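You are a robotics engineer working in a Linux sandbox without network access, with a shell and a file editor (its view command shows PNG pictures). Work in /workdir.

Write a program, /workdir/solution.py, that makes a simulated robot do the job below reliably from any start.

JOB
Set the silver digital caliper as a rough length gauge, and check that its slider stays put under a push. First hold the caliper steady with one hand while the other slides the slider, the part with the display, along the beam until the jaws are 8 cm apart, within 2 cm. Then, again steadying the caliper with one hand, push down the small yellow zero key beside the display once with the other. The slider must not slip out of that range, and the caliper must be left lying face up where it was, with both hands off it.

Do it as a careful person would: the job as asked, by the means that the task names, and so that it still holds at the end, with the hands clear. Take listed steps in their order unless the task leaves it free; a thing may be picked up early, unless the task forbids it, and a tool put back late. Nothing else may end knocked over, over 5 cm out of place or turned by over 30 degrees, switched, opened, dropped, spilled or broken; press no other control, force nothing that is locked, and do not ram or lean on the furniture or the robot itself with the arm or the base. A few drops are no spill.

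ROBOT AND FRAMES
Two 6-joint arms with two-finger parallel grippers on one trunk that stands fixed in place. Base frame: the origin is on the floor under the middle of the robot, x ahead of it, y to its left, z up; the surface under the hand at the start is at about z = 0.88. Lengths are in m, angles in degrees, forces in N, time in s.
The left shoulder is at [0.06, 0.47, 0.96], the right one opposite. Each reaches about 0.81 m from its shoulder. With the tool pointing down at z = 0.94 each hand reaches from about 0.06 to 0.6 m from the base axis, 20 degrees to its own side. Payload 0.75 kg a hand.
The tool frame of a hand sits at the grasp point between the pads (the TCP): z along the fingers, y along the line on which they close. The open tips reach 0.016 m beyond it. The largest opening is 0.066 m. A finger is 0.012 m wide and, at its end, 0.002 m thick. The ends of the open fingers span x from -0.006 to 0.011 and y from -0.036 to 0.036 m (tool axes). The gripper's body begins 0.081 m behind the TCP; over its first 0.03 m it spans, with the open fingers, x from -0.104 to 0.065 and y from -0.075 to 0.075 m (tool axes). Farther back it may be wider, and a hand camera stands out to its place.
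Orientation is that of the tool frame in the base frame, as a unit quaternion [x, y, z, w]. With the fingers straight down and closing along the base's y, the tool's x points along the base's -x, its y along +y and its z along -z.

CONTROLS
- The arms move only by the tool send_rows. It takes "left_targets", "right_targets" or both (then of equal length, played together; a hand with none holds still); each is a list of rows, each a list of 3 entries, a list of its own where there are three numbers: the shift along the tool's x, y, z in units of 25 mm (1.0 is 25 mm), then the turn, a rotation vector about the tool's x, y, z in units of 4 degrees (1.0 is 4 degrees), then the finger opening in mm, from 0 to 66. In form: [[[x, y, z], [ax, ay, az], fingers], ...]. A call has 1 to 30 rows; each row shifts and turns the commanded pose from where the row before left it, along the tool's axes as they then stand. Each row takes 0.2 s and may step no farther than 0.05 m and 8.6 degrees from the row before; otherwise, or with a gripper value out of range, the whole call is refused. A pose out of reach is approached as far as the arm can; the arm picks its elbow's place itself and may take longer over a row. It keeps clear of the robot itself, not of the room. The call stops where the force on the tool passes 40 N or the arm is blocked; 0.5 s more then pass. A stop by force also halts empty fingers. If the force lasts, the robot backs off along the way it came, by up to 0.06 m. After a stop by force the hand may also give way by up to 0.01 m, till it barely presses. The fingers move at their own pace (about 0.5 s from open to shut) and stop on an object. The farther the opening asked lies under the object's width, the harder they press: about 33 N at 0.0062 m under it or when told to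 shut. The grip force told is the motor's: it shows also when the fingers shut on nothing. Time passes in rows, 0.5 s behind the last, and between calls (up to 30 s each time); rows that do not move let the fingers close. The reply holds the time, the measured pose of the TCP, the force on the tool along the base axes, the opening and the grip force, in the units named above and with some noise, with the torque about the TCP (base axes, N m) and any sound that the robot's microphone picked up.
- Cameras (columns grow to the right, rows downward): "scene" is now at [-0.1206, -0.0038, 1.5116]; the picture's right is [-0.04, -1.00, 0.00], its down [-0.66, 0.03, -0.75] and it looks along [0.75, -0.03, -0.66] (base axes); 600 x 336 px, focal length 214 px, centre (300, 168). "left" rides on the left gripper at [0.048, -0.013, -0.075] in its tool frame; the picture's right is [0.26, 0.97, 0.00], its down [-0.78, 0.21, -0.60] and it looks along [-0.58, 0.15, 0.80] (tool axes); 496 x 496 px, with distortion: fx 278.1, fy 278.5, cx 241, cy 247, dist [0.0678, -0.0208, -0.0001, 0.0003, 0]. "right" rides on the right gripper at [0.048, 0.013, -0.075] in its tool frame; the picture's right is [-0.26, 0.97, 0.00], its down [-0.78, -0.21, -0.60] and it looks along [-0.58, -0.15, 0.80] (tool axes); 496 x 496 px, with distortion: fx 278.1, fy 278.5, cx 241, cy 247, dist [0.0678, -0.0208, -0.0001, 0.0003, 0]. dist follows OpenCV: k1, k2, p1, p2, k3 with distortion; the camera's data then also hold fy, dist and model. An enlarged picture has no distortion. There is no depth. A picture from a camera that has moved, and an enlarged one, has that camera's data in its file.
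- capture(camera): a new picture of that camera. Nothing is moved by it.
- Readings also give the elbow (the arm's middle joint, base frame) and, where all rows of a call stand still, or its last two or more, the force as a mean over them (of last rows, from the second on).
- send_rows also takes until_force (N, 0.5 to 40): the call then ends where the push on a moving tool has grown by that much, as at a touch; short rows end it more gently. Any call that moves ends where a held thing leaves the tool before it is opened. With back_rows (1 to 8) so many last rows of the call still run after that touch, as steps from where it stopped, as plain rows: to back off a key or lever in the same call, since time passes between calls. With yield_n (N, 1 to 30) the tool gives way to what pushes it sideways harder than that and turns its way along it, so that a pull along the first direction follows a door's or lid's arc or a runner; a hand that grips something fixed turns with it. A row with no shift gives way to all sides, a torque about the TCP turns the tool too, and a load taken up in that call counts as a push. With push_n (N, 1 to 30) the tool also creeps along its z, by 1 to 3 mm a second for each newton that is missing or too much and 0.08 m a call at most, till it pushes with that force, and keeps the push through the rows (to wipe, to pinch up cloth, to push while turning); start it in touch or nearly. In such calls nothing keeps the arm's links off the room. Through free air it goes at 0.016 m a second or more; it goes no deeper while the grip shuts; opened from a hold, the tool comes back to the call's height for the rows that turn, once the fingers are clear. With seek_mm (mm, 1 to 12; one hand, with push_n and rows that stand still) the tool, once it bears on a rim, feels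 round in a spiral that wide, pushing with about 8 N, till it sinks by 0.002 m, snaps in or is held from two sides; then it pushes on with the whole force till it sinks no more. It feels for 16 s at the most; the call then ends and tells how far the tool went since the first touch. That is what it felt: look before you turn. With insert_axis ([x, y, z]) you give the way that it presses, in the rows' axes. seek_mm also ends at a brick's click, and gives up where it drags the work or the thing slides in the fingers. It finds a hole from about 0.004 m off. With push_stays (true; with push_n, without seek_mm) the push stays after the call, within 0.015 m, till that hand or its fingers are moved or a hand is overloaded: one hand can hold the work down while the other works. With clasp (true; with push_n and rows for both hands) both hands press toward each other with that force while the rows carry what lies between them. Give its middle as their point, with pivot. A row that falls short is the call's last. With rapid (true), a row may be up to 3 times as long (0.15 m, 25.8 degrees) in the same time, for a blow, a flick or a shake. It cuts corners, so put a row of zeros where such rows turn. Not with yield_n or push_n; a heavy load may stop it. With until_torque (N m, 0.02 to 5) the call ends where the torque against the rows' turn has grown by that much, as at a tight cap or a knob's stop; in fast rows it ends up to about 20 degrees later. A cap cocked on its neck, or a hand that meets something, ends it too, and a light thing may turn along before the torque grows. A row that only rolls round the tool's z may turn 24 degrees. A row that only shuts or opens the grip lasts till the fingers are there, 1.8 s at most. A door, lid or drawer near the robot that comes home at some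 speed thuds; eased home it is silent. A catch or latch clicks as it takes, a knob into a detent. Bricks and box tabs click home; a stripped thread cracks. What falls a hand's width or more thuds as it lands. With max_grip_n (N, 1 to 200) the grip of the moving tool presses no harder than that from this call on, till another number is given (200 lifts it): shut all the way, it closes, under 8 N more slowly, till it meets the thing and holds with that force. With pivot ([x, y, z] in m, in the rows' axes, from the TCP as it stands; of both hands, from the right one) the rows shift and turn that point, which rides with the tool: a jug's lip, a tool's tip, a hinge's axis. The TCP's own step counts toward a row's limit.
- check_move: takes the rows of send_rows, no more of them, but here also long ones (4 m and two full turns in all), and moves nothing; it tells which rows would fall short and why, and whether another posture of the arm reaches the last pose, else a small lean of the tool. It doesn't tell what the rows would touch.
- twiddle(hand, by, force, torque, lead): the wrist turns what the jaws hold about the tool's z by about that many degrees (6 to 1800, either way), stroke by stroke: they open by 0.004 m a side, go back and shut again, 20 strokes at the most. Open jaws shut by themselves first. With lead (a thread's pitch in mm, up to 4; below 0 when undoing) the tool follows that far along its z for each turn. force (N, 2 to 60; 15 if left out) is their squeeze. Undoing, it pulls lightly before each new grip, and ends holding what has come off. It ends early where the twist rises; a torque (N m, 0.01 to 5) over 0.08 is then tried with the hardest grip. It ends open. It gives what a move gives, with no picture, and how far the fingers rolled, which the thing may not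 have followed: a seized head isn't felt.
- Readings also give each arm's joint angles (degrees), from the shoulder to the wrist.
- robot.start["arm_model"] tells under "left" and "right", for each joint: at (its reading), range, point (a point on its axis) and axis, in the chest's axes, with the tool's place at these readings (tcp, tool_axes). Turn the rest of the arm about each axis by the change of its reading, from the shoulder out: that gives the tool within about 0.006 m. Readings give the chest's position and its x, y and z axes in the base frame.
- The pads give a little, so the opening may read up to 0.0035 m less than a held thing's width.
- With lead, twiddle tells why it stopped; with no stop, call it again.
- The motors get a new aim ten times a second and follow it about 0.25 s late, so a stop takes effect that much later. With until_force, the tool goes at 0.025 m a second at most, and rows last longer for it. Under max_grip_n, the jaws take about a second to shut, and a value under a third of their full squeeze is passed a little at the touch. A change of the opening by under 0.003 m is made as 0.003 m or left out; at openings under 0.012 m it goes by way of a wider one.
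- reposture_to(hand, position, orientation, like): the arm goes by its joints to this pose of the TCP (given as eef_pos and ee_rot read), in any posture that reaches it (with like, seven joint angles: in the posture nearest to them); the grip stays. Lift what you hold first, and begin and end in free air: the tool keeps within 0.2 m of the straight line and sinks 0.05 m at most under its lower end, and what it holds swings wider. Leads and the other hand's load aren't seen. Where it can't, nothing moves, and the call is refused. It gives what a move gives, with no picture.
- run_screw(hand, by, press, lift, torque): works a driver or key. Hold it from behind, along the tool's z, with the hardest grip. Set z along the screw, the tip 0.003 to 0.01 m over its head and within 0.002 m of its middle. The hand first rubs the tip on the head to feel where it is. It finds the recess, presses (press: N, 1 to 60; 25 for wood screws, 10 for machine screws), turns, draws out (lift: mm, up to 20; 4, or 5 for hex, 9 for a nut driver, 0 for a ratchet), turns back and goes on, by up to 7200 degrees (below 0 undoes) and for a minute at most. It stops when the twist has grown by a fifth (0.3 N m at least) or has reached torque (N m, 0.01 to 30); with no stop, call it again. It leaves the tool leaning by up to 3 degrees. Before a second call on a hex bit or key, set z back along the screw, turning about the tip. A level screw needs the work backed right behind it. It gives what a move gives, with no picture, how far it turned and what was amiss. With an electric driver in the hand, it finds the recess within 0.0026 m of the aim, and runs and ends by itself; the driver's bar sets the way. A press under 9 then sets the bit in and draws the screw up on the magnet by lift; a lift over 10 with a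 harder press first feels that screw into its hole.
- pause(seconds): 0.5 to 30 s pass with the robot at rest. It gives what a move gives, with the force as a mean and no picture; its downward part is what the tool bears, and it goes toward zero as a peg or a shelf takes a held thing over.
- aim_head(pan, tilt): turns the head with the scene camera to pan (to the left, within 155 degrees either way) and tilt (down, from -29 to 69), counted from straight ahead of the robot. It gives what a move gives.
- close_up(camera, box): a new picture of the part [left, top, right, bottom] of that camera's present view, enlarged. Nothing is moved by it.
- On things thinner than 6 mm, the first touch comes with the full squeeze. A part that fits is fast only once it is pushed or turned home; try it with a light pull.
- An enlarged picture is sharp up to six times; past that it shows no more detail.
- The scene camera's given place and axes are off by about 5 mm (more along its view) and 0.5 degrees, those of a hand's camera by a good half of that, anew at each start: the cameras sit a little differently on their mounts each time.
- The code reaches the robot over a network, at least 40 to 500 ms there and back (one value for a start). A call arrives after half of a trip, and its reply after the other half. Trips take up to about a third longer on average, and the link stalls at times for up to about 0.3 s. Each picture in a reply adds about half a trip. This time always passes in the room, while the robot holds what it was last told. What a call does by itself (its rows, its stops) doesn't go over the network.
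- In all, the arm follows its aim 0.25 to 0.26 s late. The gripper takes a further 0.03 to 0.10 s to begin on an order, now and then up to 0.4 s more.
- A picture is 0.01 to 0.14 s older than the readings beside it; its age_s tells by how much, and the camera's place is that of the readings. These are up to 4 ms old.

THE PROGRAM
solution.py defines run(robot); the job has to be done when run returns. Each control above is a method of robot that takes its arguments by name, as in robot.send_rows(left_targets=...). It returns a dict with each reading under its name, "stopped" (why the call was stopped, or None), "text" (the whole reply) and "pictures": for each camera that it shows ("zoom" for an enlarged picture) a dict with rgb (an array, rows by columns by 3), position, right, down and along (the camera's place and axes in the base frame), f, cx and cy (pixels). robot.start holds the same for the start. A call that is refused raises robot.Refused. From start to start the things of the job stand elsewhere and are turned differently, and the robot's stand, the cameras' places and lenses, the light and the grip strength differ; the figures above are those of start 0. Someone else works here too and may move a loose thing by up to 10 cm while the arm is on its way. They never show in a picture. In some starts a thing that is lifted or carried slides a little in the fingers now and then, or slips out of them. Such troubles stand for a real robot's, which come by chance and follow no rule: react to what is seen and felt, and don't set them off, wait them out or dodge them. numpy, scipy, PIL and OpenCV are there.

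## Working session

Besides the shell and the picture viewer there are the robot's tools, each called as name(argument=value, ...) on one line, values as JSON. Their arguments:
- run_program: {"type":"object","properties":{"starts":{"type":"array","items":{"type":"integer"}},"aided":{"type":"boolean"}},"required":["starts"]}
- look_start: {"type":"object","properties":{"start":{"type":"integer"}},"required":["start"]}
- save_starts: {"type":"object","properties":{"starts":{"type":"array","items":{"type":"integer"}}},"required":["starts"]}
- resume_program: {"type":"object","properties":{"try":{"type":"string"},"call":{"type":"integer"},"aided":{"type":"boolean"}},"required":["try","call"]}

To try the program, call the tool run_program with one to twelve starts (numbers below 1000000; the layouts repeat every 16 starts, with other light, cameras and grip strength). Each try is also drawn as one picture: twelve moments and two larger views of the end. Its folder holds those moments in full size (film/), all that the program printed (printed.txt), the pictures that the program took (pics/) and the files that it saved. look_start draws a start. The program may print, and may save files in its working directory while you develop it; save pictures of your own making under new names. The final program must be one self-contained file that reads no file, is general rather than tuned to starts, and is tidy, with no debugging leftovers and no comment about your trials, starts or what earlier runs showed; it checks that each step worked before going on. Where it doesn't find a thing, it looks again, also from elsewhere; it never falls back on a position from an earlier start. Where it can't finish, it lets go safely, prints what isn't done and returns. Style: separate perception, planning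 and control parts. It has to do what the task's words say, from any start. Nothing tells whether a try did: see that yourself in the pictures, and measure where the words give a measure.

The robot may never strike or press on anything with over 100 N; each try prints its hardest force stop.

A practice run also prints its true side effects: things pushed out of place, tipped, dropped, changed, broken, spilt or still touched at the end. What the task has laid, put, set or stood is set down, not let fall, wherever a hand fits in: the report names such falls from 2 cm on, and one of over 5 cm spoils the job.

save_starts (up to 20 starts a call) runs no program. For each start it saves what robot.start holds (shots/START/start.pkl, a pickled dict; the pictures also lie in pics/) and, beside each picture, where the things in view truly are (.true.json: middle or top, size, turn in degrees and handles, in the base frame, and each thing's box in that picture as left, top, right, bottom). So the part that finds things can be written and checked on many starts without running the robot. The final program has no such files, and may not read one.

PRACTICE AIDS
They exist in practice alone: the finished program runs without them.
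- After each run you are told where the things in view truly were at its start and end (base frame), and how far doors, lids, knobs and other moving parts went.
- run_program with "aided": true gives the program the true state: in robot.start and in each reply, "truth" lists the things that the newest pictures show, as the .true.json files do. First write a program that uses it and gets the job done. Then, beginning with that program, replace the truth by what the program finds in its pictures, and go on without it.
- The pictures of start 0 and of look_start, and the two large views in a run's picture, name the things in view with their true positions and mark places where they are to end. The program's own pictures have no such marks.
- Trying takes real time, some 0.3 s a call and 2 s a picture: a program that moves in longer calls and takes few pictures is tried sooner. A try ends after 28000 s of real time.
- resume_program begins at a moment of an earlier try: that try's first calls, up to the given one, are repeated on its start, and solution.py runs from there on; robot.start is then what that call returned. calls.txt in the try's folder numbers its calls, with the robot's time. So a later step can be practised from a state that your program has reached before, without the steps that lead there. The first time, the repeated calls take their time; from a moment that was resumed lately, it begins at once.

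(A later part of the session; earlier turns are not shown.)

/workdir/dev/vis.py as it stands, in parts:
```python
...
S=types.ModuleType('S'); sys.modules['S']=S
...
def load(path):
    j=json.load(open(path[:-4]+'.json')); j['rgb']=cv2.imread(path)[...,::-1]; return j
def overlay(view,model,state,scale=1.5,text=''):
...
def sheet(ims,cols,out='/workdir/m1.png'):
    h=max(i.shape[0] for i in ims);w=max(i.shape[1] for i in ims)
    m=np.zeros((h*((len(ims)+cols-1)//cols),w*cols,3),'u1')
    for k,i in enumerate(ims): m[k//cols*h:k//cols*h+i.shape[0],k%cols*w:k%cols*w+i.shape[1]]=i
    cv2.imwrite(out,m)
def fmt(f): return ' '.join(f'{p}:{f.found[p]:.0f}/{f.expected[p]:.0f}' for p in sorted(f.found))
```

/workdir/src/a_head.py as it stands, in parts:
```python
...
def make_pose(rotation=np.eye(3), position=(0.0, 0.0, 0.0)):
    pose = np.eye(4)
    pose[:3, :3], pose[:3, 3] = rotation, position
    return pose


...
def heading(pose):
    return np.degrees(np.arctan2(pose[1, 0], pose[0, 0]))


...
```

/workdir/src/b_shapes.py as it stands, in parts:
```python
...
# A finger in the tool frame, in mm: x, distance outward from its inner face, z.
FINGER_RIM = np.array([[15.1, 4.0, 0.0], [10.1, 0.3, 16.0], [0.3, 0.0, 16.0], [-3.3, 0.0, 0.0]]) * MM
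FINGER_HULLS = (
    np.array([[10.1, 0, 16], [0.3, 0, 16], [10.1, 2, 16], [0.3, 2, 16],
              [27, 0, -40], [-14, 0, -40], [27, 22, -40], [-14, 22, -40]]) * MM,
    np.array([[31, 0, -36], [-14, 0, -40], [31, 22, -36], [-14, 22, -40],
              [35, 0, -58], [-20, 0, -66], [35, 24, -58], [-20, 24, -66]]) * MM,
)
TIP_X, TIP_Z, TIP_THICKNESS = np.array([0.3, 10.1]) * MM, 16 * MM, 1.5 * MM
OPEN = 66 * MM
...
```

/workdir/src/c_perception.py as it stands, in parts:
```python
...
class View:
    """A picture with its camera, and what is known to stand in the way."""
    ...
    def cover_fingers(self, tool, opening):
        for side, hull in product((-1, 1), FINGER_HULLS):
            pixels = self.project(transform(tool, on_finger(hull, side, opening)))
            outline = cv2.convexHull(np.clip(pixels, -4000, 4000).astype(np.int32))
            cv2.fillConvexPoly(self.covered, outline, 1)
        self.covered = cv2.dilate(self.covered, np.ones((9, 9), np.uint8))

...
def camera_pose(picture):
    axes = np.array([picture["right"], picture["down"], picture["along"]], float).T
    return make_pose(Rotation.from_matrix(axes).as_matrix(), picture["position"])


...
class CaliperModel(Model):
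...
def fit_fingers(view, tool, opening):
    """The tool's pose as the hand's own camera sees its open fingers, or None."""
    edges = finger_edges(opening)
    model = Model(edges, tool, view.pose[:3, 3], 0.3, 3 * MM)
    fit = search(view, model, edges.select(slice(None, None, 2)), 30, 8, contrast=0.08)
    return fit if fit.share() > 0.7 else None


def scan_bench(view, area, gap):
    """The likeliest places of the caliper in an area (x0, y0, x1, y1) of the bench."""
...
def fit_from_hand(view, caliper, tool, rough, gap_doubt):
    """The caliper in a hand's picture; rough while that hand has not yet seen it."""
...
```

```bash
cd /workdir; cat dev/vis.py dev/lib.py dev/ik.py dev/t_fingers.py dev/mont.py; cat solution.py
```

```text
import sys, json, pickle, time, glob, numpy as np, cv2
np.set_printoptions(suppress=True,precision=2,linewidth=200)
import types
S=types.ModuleType('S'); sys.modules['S']=S
exec(''.join(open(f).read() for f in sorted(glob.glob('/workdir/src/[a-z]_*.py'))),S.__dict__)
def load(path):
    j=json.load(open(path[:-4]+'.json')); j['rgb']=cv2.imread(path)[...,::-1]; return j
def overlay(view,model,state,scale=1.5,text=''):
    im=cv2.resize(view.rgb[...,::-1].astype('u1'),None,fx=scale,fy=scale,interpolation=cv2.INTER_CUBIC)
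    cs,_=cv2.findContours(cv2.resize(view.covered,im.shape[1::-1],interpolation=0),cv2.RETR_LIST,cv2.CHAIN_APPROX_SIMPLE)
    cv2.drawContours(im,cs,-1,(255,128,0),1)
    e,px,n,w=model.layout(view,state); sh=view.shows(px); err=S.find_steps(view,px,n,2,.14)
    for p,s,r in zip(px,sh,err):
        if s: cv2.circle(im,tuple(int(v) for v in np.round(((p+.5)*scale-.5)*16)),16,(0,255,0) if abs(r)<1.2 else (0,0,255),-1,cv2.LINE_AA,4)
    cv2.putText(im,text,(4,14),0,.45,(0,255,255))
    return im
def sheet(ims,cols,out='/workdir/m1.png'):
    h=max(i.shape[0] for i in ims);w=max(i.shape[1] for i in ims)
    m=np.zeros((h*((len(ims)+cols-1)//cols),w*cols,3),'u1')
    for k,i in enumerate(ims): m[k//cols*h:k//cols*h+i.shape[0],k%cols*w:k%cols*w+i.shape[1]]=i
    cv2.imwrite(out,m)
def fmt(f): return ' '.join(f'{p}:{f.found[p]:.0f}/{f.expected[p]:.0f}' for p in sorted(f.found))
import numpy as np, pickle, os
from scipy.spatial.transform import Rotation as Rot

def pose(r, h):
    return np.array(r[h+'_eef_pos'], float), Rot.from_quat(r[h+'_ee_rot']).as_matrix()

def down(yaw, tilt=0):
    return Rot.from_euler('z', yaw, degrees=True).as_matrix() @ np.diag([-1., 1, -1]) @ Rot.from_euler('y', tilt, degrees=True).as_matrix()

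def rows_to(p0, R0, p1, R1, grip, step=0.03, turn=7., n=None):
    rv = Rot.from_matrix(R0.T @ R1).as_rotvec()
    if n is None:
        n = int(max(1, np.ceil(np.linalg.norm(p1-p0)/step), np.ceil(np.degrees(np.linalg.norm(rv))/turn)))
    rows = []; R = R0
    for i in range(n):
        rows.append([list(R.T @ (p1-p0)/n/0.025), list(np.degrees(rv)/n/4), grip])
        R = R @ Rot.from_rotvec(rv/n).as_matrix()
    return rows

class Dev:
    def __init__(s, robot):
        s.robot = robot; s.r = robot.start
        s.cmd = {h: pose(s.r, h) for h in ('left', 'right')}
        s.truth = {t['name']: t for t in s.r.get('truth', [])}
    def show(s, h, tag=''):
        r = s.r; p, R = pose(r, h)
        print(tag, r['time'], h[0], np.round(p*1000,1), 'err', np.round((p-s.cmd[h][0])*1000,1), 'F', r[h+'_contact_force'], r[h+'_width'], r[h+'_grip_force'], r['stopped'], [k+':'+str(r[k]) for k in r if 'sound' in k or 'heard' in k])
    def go(s, h, p, R, grip=66, tag='', n=None, **kw):
        s.r = s.robot.send_rows(**{h+'_targets': rows_to(*s.cmd[h], np.array(p), R, grip, n=n)}, **kw)
        s.cmd[h] = (np.array(p), R); s.show(h, tag); return s.r
import numpy as np
from scipy.spatial.transform import Rotation as Rot
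def Ry(a): return Rot.from_euler('y',a).as_matrix()
def Rz(a): return Rot.from_euler('z',a).as_matrix()
def ik(h,p,R):
    s=-1 if h=='left' else 1
    w=p-R[:,2]*0.1998-np.array([0.06,-s*0.47,0.96])
    az=np.arctan2(w[1],w[0]); r=np.hypot(w[0],w[1]); L1=np.hypot(.0595,.3); L2=.3; off=np.arctan2(.0595,.3)
    c=(r*r+w[2]**2-L1*L1-L2*L2)/(2*L1*L2); e=np.arccos(np.clip(c,-1,1))
    q2=np.arctan2(r,w[2])-np.arctan2(L2*np.sin(e),L1+L2*np.cos(e))-off; q3=e+off
    M=(Rz(az)@Ry(q2+q3)).T@R
    a=np.arctan2(M[1,2],M[0,2]); b=np.arccos(M[2,2]); g=np.arctan2(M[2,1],-M[2,0])
    return np.degrees([s*az,q2,q3,s*a,b,s*g])
from vis import *
from scipy.spatial.transform import Rotation as Rot
from scipy.optimize import least_squares
data=[]
for s in range(16):
    d=pickle.load(open(f'/workdir/shots/{s}/start.pkl','rb'))
    for h in S.HANDS:
        tool=S.make_pose(Rot.from_quat(d[h+'_ee_rot']).as_matrix(),d[h+'_eef_pos'])
        data.append((s,h,d[h+'_width'],tool,S.View(d['pictures'][h],channel=np.max)))
for it in range(4):
    sts=[];obs=[];sh=[]
    for s,h,w,tool,v in data:
        edges=S.finger_edges(w); m=S.Model(edges,tool,v.pose[:3,3],.3,3e-3)
        f=S.search(v,m,edges.select(slice(None,None,2)),30,8,.08)
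        rel=np.linalg.inv(tool)@f.pose; sts.append(np.r_[rel[:3,3]*1000,np.degrees(S.rotation_vector(rel[:3,:3]))]); sh.append(f.share())
        e,px,n,wt=m.layout(v,f.state); err=S.find_steps(v,px,n,4,.08); ok=np.isfinite(err)
        obs.append((v,f,m,w,(px+n*np.nan_to_num(err)[:,None])[ok],n[ok],ok))
    print(np.round(sh,2)); print(np.mean(sts,0),np.std(sts,0))
    R0=S.FINGER_RIM.copy(); counts=[max(1,round(np.linalg.norm(b-a)/1e-3)) for a,b in zip(R0[:-1],R0[1:])]
    def rim(x):
        R=R0.copy(); R[0,0]+=x[0];R[0,1]+=x[1];R[1,0]+=x[2];R[2,0]+=x[3];R[2,2]+=x[4];R[3,0]+=x[5];R[3,1]+=x[6]; return R
    def res(x):
        R=rim(x*1e-3); r=[]
        P=np.concatenate([[a+(b-a)*(k+.5)/c for k in range(c)] for a,b,c in zip(R[:-1],R[1:],counts)])
        for i,(v,f,m,w,t,n,ok) in enumerate(obs):
            Q=np.r_[S.on_finger(P,-1,w),S.on_finger(P,1,w)[::-1]]
            st=x[7+7*i:14+7*i]
            r+=list(np.sum((v.project(S.transform(m.pose(st),Q))[ok]-t)*n,1))+list(st)
        return np.r_[r,x[:7]*.3]
    x=least_squares(res,np.r_[np.zeros(7),np.concatenate([o[1].state for o in obs])],loss='cauchy',max_nfev=6)
    S.FINGER_RIM=rim(x.x*1e-3); print(S.FINGER_RIM.ravel()*1000,np.median(np.abs(x.fun)))
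ims=[]
for v,f,m,w,*_ in obs[4:8]:
    a=overlay(v,m,f.state,3)[360:900,300:1200]; ims.append(a)
sheet(ims,2)
import sys
from PIL import Image, ImageDraw
def mont(fs, out, cols=2, scale=1.0):
    ims=[Image.open(f).convert('RGB') for f in fs]
    ims=[i.resize((int(i.width*scale),int(i.height*scale)),Image.LANCZOS) for i in ims]
    w=max(i.width for i in ims); h=max(i.height for i in ims)
    rows=(len(ims)+cols-1)//cols
    m=Image.new('RGB',(w*cols,h*rows))
    for k,i in enumerate(ims):
        ImageDraw.Draw(i).text((3,3),'/'.join(fs[k].split('/')[-3:]),fill=(255,255,0))
        m.paste(i,((k%cols)*w,(k//cols)*h))
    m.save(out)
if __name__=='__main__':
    mont(sys.argv[4:],sys.argv[1],int(sys.argv[2]),float(sys.argv[3]))
import sys; sys.path.insert(0, '/workdir/dev')
from lib import *
def run(robot):
    d = Dev(robot); log=[]
    def go(p, tag='', R_=None, **kw):
        r = d.go('left', p, R if R_ is None else R_, 0, tag, **kw); log.append((tag, d.cmd['left'], {k:v for k,v in r.items() if k not in('pictures','truth')})); return r
    R = down(-45, -30)
    p = np.array([0.48, 0.05+0.06, 0.93]); p=np.array([0.40,0.0,0.93])
    print(robot.check_move(left_targets=rows_to(*d.cmd['left'], p, R, 0)))
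    go(p); print(d.r['left_joint angles'])
    rad = np.array([.586, -.81, 0]); tan = np.array([.81, .586, 0]); z = np.array([0, 0, 1.])
    for name, ax in (('z', z), ('rad', rad), ('tan', tan)):
        for k in (3, 6, 9, 6, 3, 0, -3, 0):
            go(p + ax*k/1000, f'{name}{k}')
    for k in range(3):
        d.r = robot.pause(seconds=3); d.show('left', 'pause')
    for k in (20, 30, 35, 40, 45, 50, 55, 60):
        go(p - z*k/1000, f'dn{k}', n=3)
    for k in (5, 10, 20, 30):
        go(p - z*.06 + tan*k/1000, f'tan{k}', n=3)
    go(p)
    pickle.dump(log, open('log.pkl','wb'))
```

```bash
cd /workdir; python - <<'E'
import re
s=open('src/b_shapes.py').read()
s=s.replace("FINGER_RIM = np.array([[15.1, 4.0, 0.0], [10.1, 0.3, 16.0], [0.3, 0.0, 16.0], [-3.3, 0.0, 0.0]]) * MM","FINGER_RIM = np.array([[12.6, 7.2, 0.0], [9.1, 0.3, 16.0], [-0.8, 0.0, 15.3], [-6.0, 1.3, 0.0]]) * MM")
s=s.replace("""    np.array([[10.1, 0, 16], [0.3, 0, 16], [10.1, 2, 16], [0.3, 2, 16],
              [27, 0, -40], [-14, 0, -40], [27, 22, -40], [-14, 22, -40]]) * MM,
    np.array([[31, 0, -36], [-14, 0, -40], [31, 22, -36], [-14, 22, -40],
              [35, 0, -58], [-20, 0, -66], [35, 24, -58], [-20, 24, -66]]) * MM,""","""    np.array([[9.1, 0, 16], [-0.8, 0, 16], [9.1, 2, 16], [-0.8, 2, 16],
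              [26, 0, -40], [-15, 0, -40], [26, 22, -40], [-15, 22, -40]]) * MM,
    np.array([[30, 0, -36], [-15, 0, -40], [30, 22, -36], [-15, 22, -40],
              [34, 0, -58], [-21, 0, -66], [34, 24, -58], [-21, 24, -66]]) * MM,""")
s=s.replace("np.array([0.3, 10.1]) * MM, 16 * MM","np.array([-0.8, 9.1]) * MM, 16 * MM")
open('src/b_shapes.py','w').write(s)
E
ls shots/0 shots/0/pics runs/006_start15/pics runs/003_start0/pics runs/004_start0/pics runs/002_start0/pics; cat shots/0/pics/*scene.true.json | head -60; nproc
```

```text
runs/002_start0/pics:
000_left.json
000_left.png
000_right.json
000_right.png
000_scene.json
000_scene.png
007_left.json
007_left.png

runs/003_start0/pics:
000_left.json
000_left.png
000_right.json
000_right.png
000_scene.json
000_scene.png
007_left.json
007_left.png
010_left.json
010_left.png
011_zoom.json
011_zoom.png
013_left.json
013_left.png
014_scene.json
014_scene.png

runs/004_start0/pics:
000_left.json
000_left.png
000_right.json
000_right.png
000_scene.json
000_scene.png
004_scene.json
004_scene.png
005_zoom.json
005_zoom.png
007_right.json
007_right.png
010_right.json
010_right.png
013_right.json
013_right.png
014_right.json
014_right.png
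015_zoom.json
015_zoom.png
018_right.json
018_right.png
019_right.json
019_right.png
020_zoom.json
020_zoom.png

runs/006_start15/pics:
000_left.json
000_left.png
000_right.json
000_right.png
000_scene.json
000_scene.png
002_left.json
002_left.png
003_zoom.json
003_zoom.png
006_left.json
006_left.png
007_zoom.json
007_zoom.png
009_left.json
009_left.png
010_zoom.json
010_zoom.png
013_left.json
013_left.png
014_zoom.json
014_zoom.png
016_left.json
016_left.png
017_zoom.json
017_zoom.png
020_left.json
020_left.png
021_zoom.json
021_zoom.png
023_left.json
023_left.png
024_zoom.json
024_zoom.png
027_left.json
027_left.png
028_zoom.json
028_zoom.png
030_left.json
030_left.png
031_zoom.json
031_zoom.png

shots/0:
pics
start.pkl

shots/0/pics:
000_left.json
000_left.png
000_left.true.json
000_right.json
000_right.png
000_right.true.json
000_scene.json
000_scene.png
000_scene.true.json
{"time_s": 0.0, "things": [{"name": "digital caliper", "centre": [0.429, 0.016, 0.884], "size": [0.244, 0.072, 0.003], "yaw": -91.0, "tilt": 1, "foot_top_z": [0.88, 0.888], "box": [257, 191, 320, 203]}, {"name": "caliper slider", "centre": [0.441, 0.093, 0.889], "handles": [[0.442, 0.07, 0.89]], "moves": "slides", "axis": [-0.02, -1.0, -0.02], "now": -0.0, "shut_open": [0.0, 0.15], "box": [259, 189, 280, 203]}, {"name": "caliper power key", "centre": [0.432, 0.11, 0.897], "handles": [[0.432, 0.11, 0.898]], "moves": "slides", "axis": [0.0, 0.02, -1.0], "now": -0.0, "shut_open": [0.0, 0.001]}, {"name": "steel block", "centre": [0.595, 0.21, 0.89], "size": [0.07, 0.05, 0.02], "yaw": -90.0, "tilt": 0, "foot_top_z": [0.88, 0.9], "box": [235, 162, 253, 173]}, {"name": "aluminium block", "centre": [0.59, 0.295, 0.895], "size": [0.04, 0.06, 0.03], "yaw": -90.0, "tilt": 0, "foot_top_z": [0.88, 0.91], "box":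 [217, 161, 231, 175]}, {"name": "vise knob", "centre": [0.62, 0.41, 0.913], "handles": [[0.62, 0.388, 0.913]], "moves": "turns", "axis": [0.0, 1.0, 0.0], "pivot": [0.62, 0.526, 0.913], "now": -0.0, "shut_open": [0.0, 360.0], "box": [171, 160, 193, 164]}]}2
```

```bash
cd /workdir/dev; cat > t_scan.py <<'E'
from vis import *
from scipy.spatial.transform import Rotation as Rot
ims=[]
for s in range(16):
    d=pickle.load(open(f'/workdir/shots/{s}/start.pkl','rb'))
    T={t['name']:t for t in json.load(open(f'/workdir/shots/{s}/pics/000_scene.true.json'))['things']}
    v=S.View(d['pictures']['scene'])
    t=time.time(); P=S.scan_bench(v,(.2,-.35,.62,.35),0.); dt=time.time()-t
    c=T.get('digital caliper')
    print(s,f'{dt:.2f}',c and (c['centre'][:2],c['yaw']),[(round(sc,2),np.round(k.at([.11,0,0])[:2],3).tolist(),round(S.heading(k.pose))) for sc,k in P[:3]])
    k=P[0][1]; m=S.CaliperModel(S.COARSE_EDGES,k.pose,k.middle,0,0,0)
    ims.append(overlay(v,m,np.zeros(7),2,str(s))[200:600,400:850])
sheet(ims,4)
E
python t_scan.py
```

```text
0 0.62 ([0.429, 0.016], -91.0) [(0.72, [0.442, 0.016], -90), (0.38, [0.437, -0.04], 84), (0.31, [0.44, -0.062], 88)]
1 0.57 ([0.366, -0.063], -96.0) [(0.8, [0.381, -0.066], -96), (0.41, [0.371, -0.124], 80), (0.34, [0.379, -0.086], -96)]
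2 0.64 ([0.417, 0.014], -138.0) [(0.76, [0.42, 0.008], -138), (0.37, [0.367, -0.038], 40), (0.36, [0.385, -0.022], 40)]
3 0.68 ([0.391, -0.106], -22.0) [(0.72, [0.402, -0.092], -22), (0.41, [0.384, -0.082], -22), (0.38, [0.338, -0.072], -16)]
4 0.61 ([0.408, 0.042], -107.0) [(0.8, [0.424, 0.038], -106), (0.39, [0.404, -0.016], 70), (0.35, [0.402, -0.036], 72)]
5 0.62 ([0.363, -0.08], -63.0) [(0.76, [0.381, -0.075], -62), (0.34, [0.406, -0.13], 114), (0.33, [0.371, -0.057], -62)]
6 0.61 ([0.408, -0.088], -45.0) [(0.83, [0.426, -0.08], -44), (0.37, [0.466, -0.122], 132), (0.37, [0.412, -0.064], -44)]
7 0.64 ([0.337, -0.088], -117.0) [(0.73, [0.357, -0.093], -118), (0.36, [0.331, -0.137], 58), (0.34, [0.321, -0.161], 62)]
8 0.60 ([0.407, 0.002], -79.0) [(0.81, [0.423, -0.004], -80), (0.4, [0.431, -0.062], 96), (0.35, [0.536, -0.029], 12)]
9 0.66 ([0.359, -0.079], -74.0) [(0.74, [0.372, -0.07], -74), (0.37, [0.316, 0.027], 14), (0.36, [0.385, -0.126], 100)]
10 0.61 ([0.415, -0.026], -88.0) [(0.8, [0.428, -0.024], -88), (0.39, [0.322, 0.056], 18), (0.39, [0.426, -0.082], 88)]
11 0.63 ([0.383, -0.128], -65.0) [(0.72, [0.391, -0.123], -64), (0.36, [0.32, -0.025], 8), (0.35, [0.414, -0.176], 112)]
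12 0.60 ([0.478, -0.07], -100.0) [(0.75, [0.479, -0.082], -100), (0.39, [0.464, -0.134], 74), (0.39, [0.479, -0.074], 78)]
13 0.63 ([0.321, 0.047], -159.0) [(0.79, [0.328, 0.036], -158), (0.51, [0.28, 0.016], 22), (0.4, [0.238, 0.004], 20)]
14 0.60 ([0.427, -0.07], -124.0) [(0.72, [0.431, -0.079], -124), (0.36, [0.398, -0.123], 52), (0.35, [0.435, -0.071], 56)]
15 0.62 ([0.356, 0.089], -139.0) [(0.7, [0.36, 0.088], -138), (0.45, [0.309, 0.046], 38), (0.38, [0.344, 0.074], -138)]
```

View /workdir/m1.png

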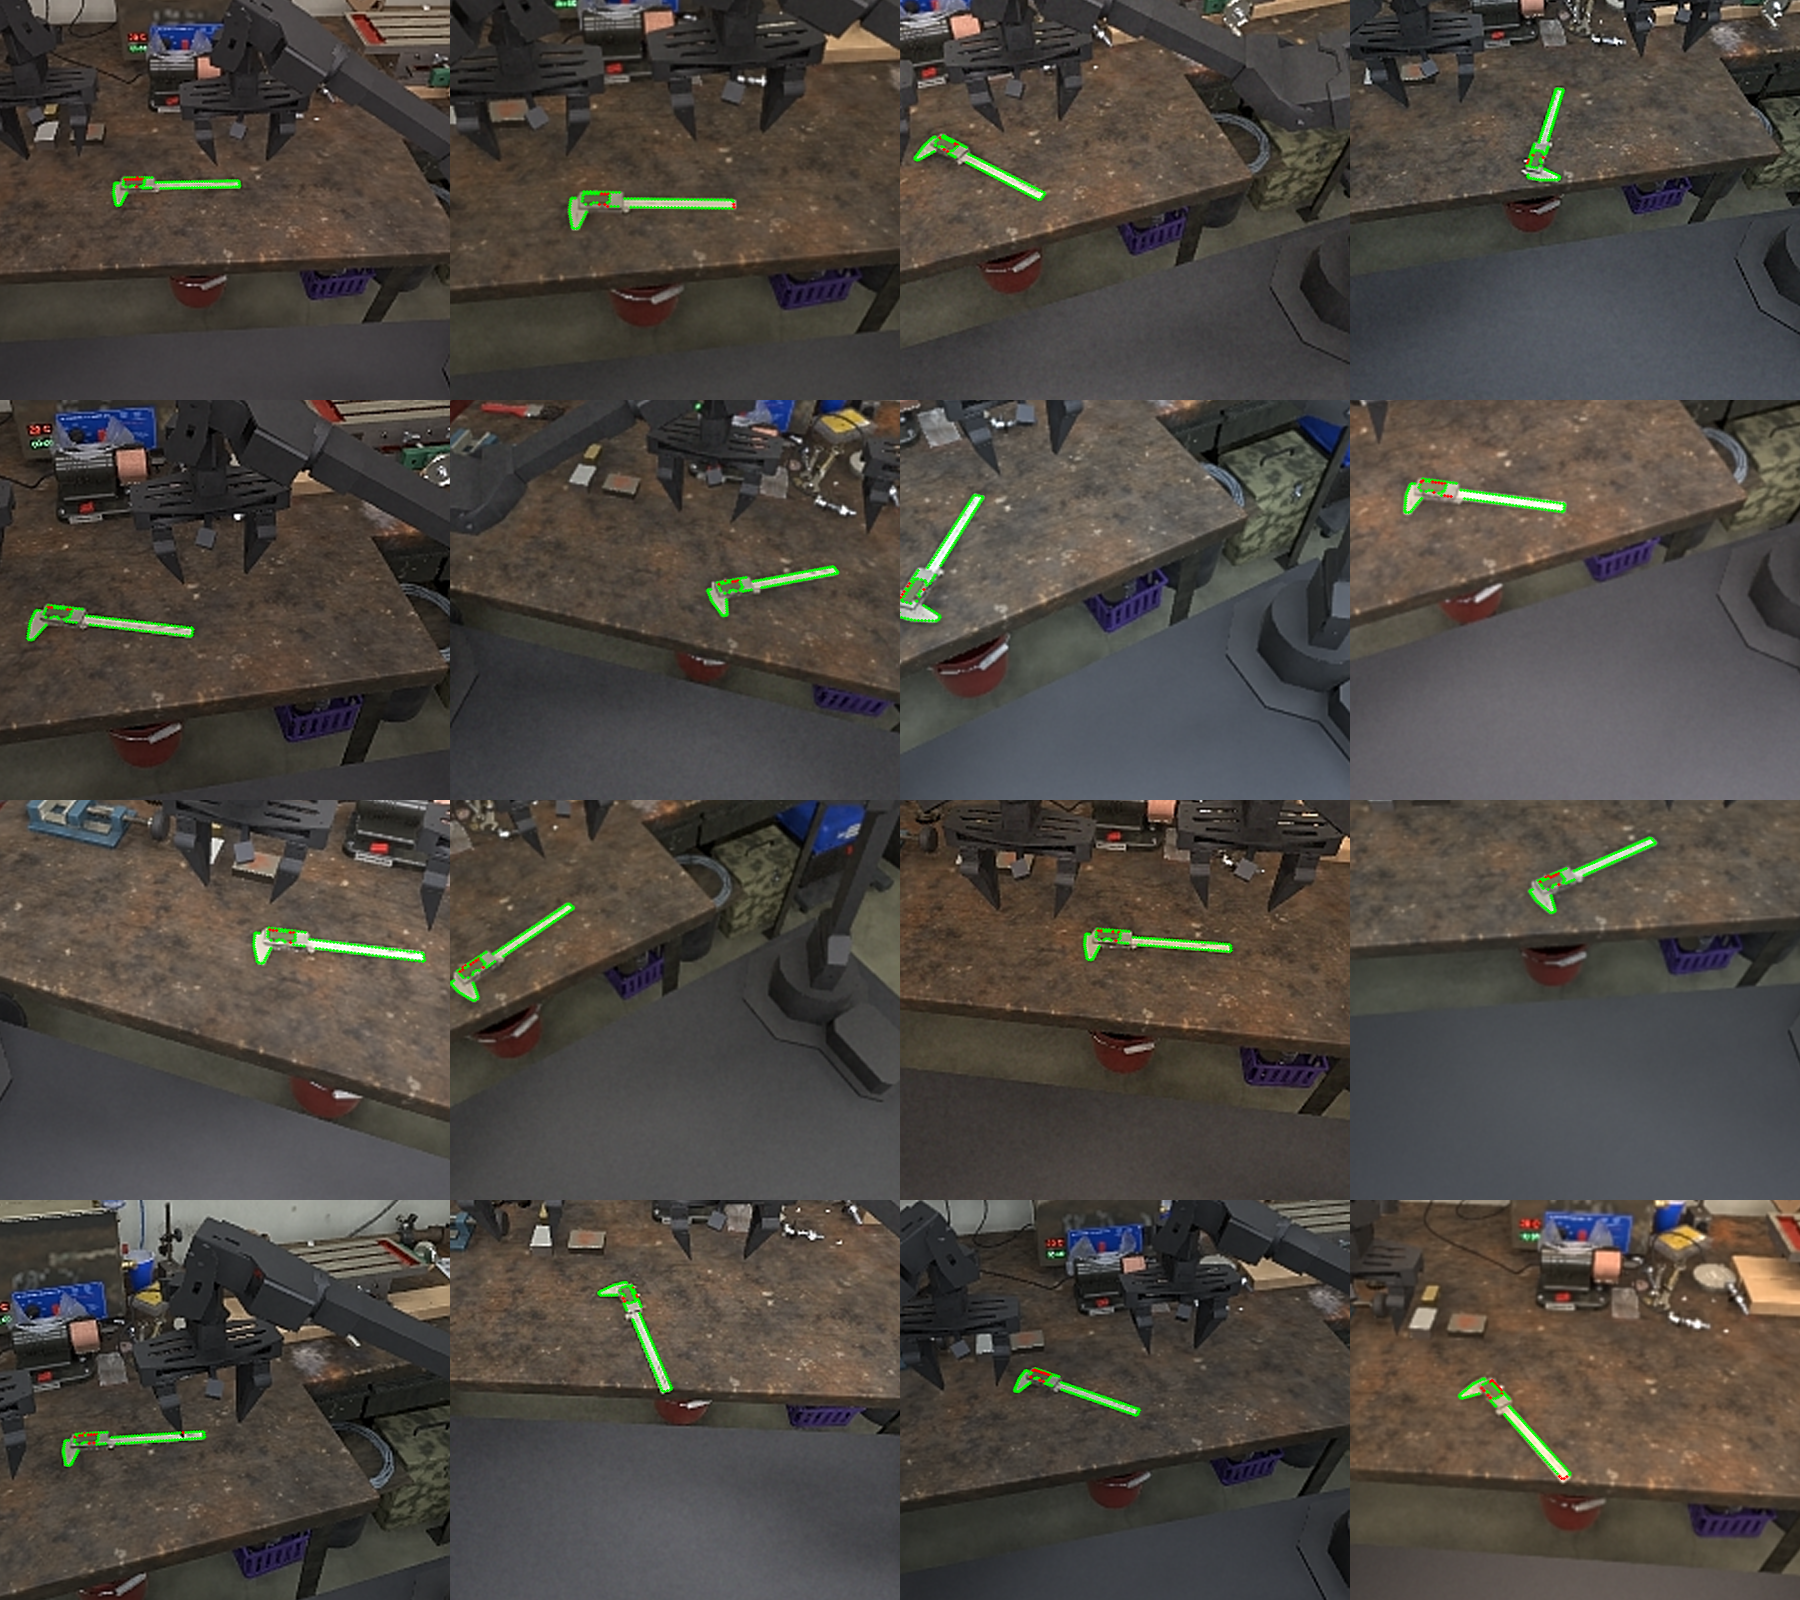

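```bash
cd /workdir/dev; cat > t_hand.py <<'E'
from vis import *
from scipy.spatial.transform import Rotation as Rot
ims=[]
for s,run in ((15,'006_start15'),(0,'003_start0'),(0,'004_start0')):
    d=pickle.load(open(f'/workdir/shots/{s}/start.pkl','rb'))
    k=S.scan_bench(S.View(d['pictures']['scene']),(.2,-.35,.62,.35),0.)[0][1]
    for h in S.HANDS:
        tool=S.make_pose(Rot.from_quat(d[h+'_ee_rot']).as_matrix(),d[h+'_eef_pos'])
        v=S.View(d['pictures'][h],channel=np.max); f=S.fit_fingers(v,tool,d[h+'_width'])
        nominal=np.linalg.inv(tool)@v.pose; mount=np.linalg.inv(f.pose)@v.pose
        for p in sorted(glob.glob(f'/workdir/runs/{run}/pics/*_{h}.png'))[1:]:
            pic=load(p); T=S.camera_pose(pic)@np.linalg.inv(nominal)
            v=S.View(pic,T@mount); v.cover_fingers(T,.066 if run!='004_start0' or int(p.split('/')[-1][:3])<13 else 0.)
            t=time.time(); f=S.fit_from_hand(v,k,T,True,1e-3); dt=time.time()-t
            m=S.CaliperModel(S.FINE_EDGES,f.pose,T[:3,3],0,0,f.gap)
            print(p[-30:],f'{dt:.2f}',fmt(f),f.state,f.gap*1e3,(np.linalg.inv(f.pose)@T)[:3,3]*1e3)
            ims.append(overlay(v,m,np.zeros(7),.9,p[-25:]))
sheet(ims,4)
E
python t_hand.py
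```

```text
/006_start15/pics/002_left.png 0.32 beam:21/21 head:107/107 slider:265/273 tail:0/0 [-0.7   0.56  0.07  0.69 -0.54  0.55  0.23] 0.2261862196968256 [ 44.81 -20.37  77.05]
/006_start15/pics/006_left.png 0.31 beam:29/29 head:50/50 slider:237/237 tail:0/0 [-0.93  0.4   0.43  0.47 -0.23  0.06 -0.19] -0.18711746641032737 [ 48.51 -68.97  46.62]
/006_start15/pics/009_left.png 0.31 beam:151/151 head:75/77 slider:192/202 tail:0/0 [-0.66  0.35  0.37  0.02 -0.72  0.09  0.1 ] 0.10185818247010658 [92.51  9.35 57.02]
/006_start15/pics/013_left.png 0.36 beam:137/137 head:109/109 slider:281/281 tail:0/0 [-0.66  0.73  0.23  0.8  -0.97  0.93  0.24] 0.24253041877414852 [43.96  0.12 73.81]
/006_start15/pics/016_left.png 0.34 beam:6/6 head:120/120 slider:298/298 tail:0/0 [-0.54  0.57  0.51  0.83 -0.64  0.17  0.09] 0.08920945658339706 [20.37 10.55 64.66]
/006_start15/pics/020_left.png 0.33 beam:137/137 head:109/109 slider:281/282 tail:0/0 [-0.66  0.68  0.18  0.85 -0.96  0.93  0.22] 0.21837014663540938 [42.95  0.16 73.58]
/006_start15/pics/023_left.png 0.36 beam:164/164 head:77/77 slider:188/189 tail:42/42 [-0.61  0.54  0.02  0.36 -0.5   1.23  0.19] 0.1895287703798609 [126.45  11.04 138.45]
/006_start15/pics/027_left.png 0.34 beam:29/29 head:84/84 slider:217/218 tail:0/0 [-0.84  0.41  0.35  0.29 -0.35  0.08  0.11] 0.11315763296212929 [ 49.52 -71.68  83.78]
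/006_start15/pics/030_left.png 0.36 beam:62/62 head:130/130 slider:204/229 tail:28/28 [-0.65  0.72  0.22  1.12 -0.94  0.56  0.08] 0.08256718488195731 [-29.71 -26.37  51.41]
s/003_start0/pics/007_left.png 0.33 beam:149/149 head:122/122 slider:283/283 tail:0/0 [ 0.33 -1.11 -1.14  0.04 -0.39  0.07  0.12] 0.11925558163859006 [ 31.4   -2.77 104.49]
s/003_start0/pics/010_left.png 0.33 beam:25/25 head:106/106 slider:264/264 tail:0/0 [ 0.11 -1.09 -0.78 -0.1  -0.45 -0.33  0.19] 0.19458958166479343 [ 39.54 -25.47  87.73]
s/003_start0/pics/013_left.png 0.32 beam:9/31 head:47/98 slider:42/243 tail:0/0 [-0.46  0.08 -0.06  0.63  0.34 -1.69 -0.  ] -0.0021286796222302617 [ 45.16 -31.02  97.71]
/004_start0/pics/007_right.png 0.29 beam:29/29 head:44/44 slider:135/141 tail:0/0 [ 0.81  0.54 -0.92 -0.62 -0.09  0.18  0.19] 0.1923210749752134 [ 243.64 -189.34  280.13]
/004_start0/pics/010_right.png 0.31 beam:28/28 head:44/44 slider:135/142 tail:0/0 [ 0.82  0.56 -0.93 -0.59 -0.09  0.22  0.11] 0.10946361774665675 [ 243.11 -189.41  280.27]
/004_start0/pics/013_right.png 0.30 beam:28/28 head:44/44 slider:135/142 tail:0/0 [ 0.8   0.51 -0.89 -0.67 -0.12  0.15  0.27] 0.2728668625623227 [ 242.65 -189.04  280.62]
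/004_start0/pics/014_right.png 0.30 beam:27/27 head:44/44 slider:135/142 tail:0/0 [ 0.81  0.53 -0.9  -0.61 -0.12  0.16  0.24] 0.24081516191163108 [ 242.7  -189.41  280.61]
/004_start0/pics/018_right.png 0.29 beam:26/26 head:44/44 slider:137/142 tail:0/0 [ 0.81  0.57 -0.93 -0.58 -0.09  0.22  0.11] 0.11377527550664204 [ 242.48 -189.52  280.26]
/004_start0/pics/019_right.png 0.29 beam:26/26 head:44/44 slider:136/143 tail:0/0 [ 0.81  0.57 -0.93 -0.59 -0.09  0.22  0.13] 0.12715609982861656 [ 242.51 -189.49  280.24]
```

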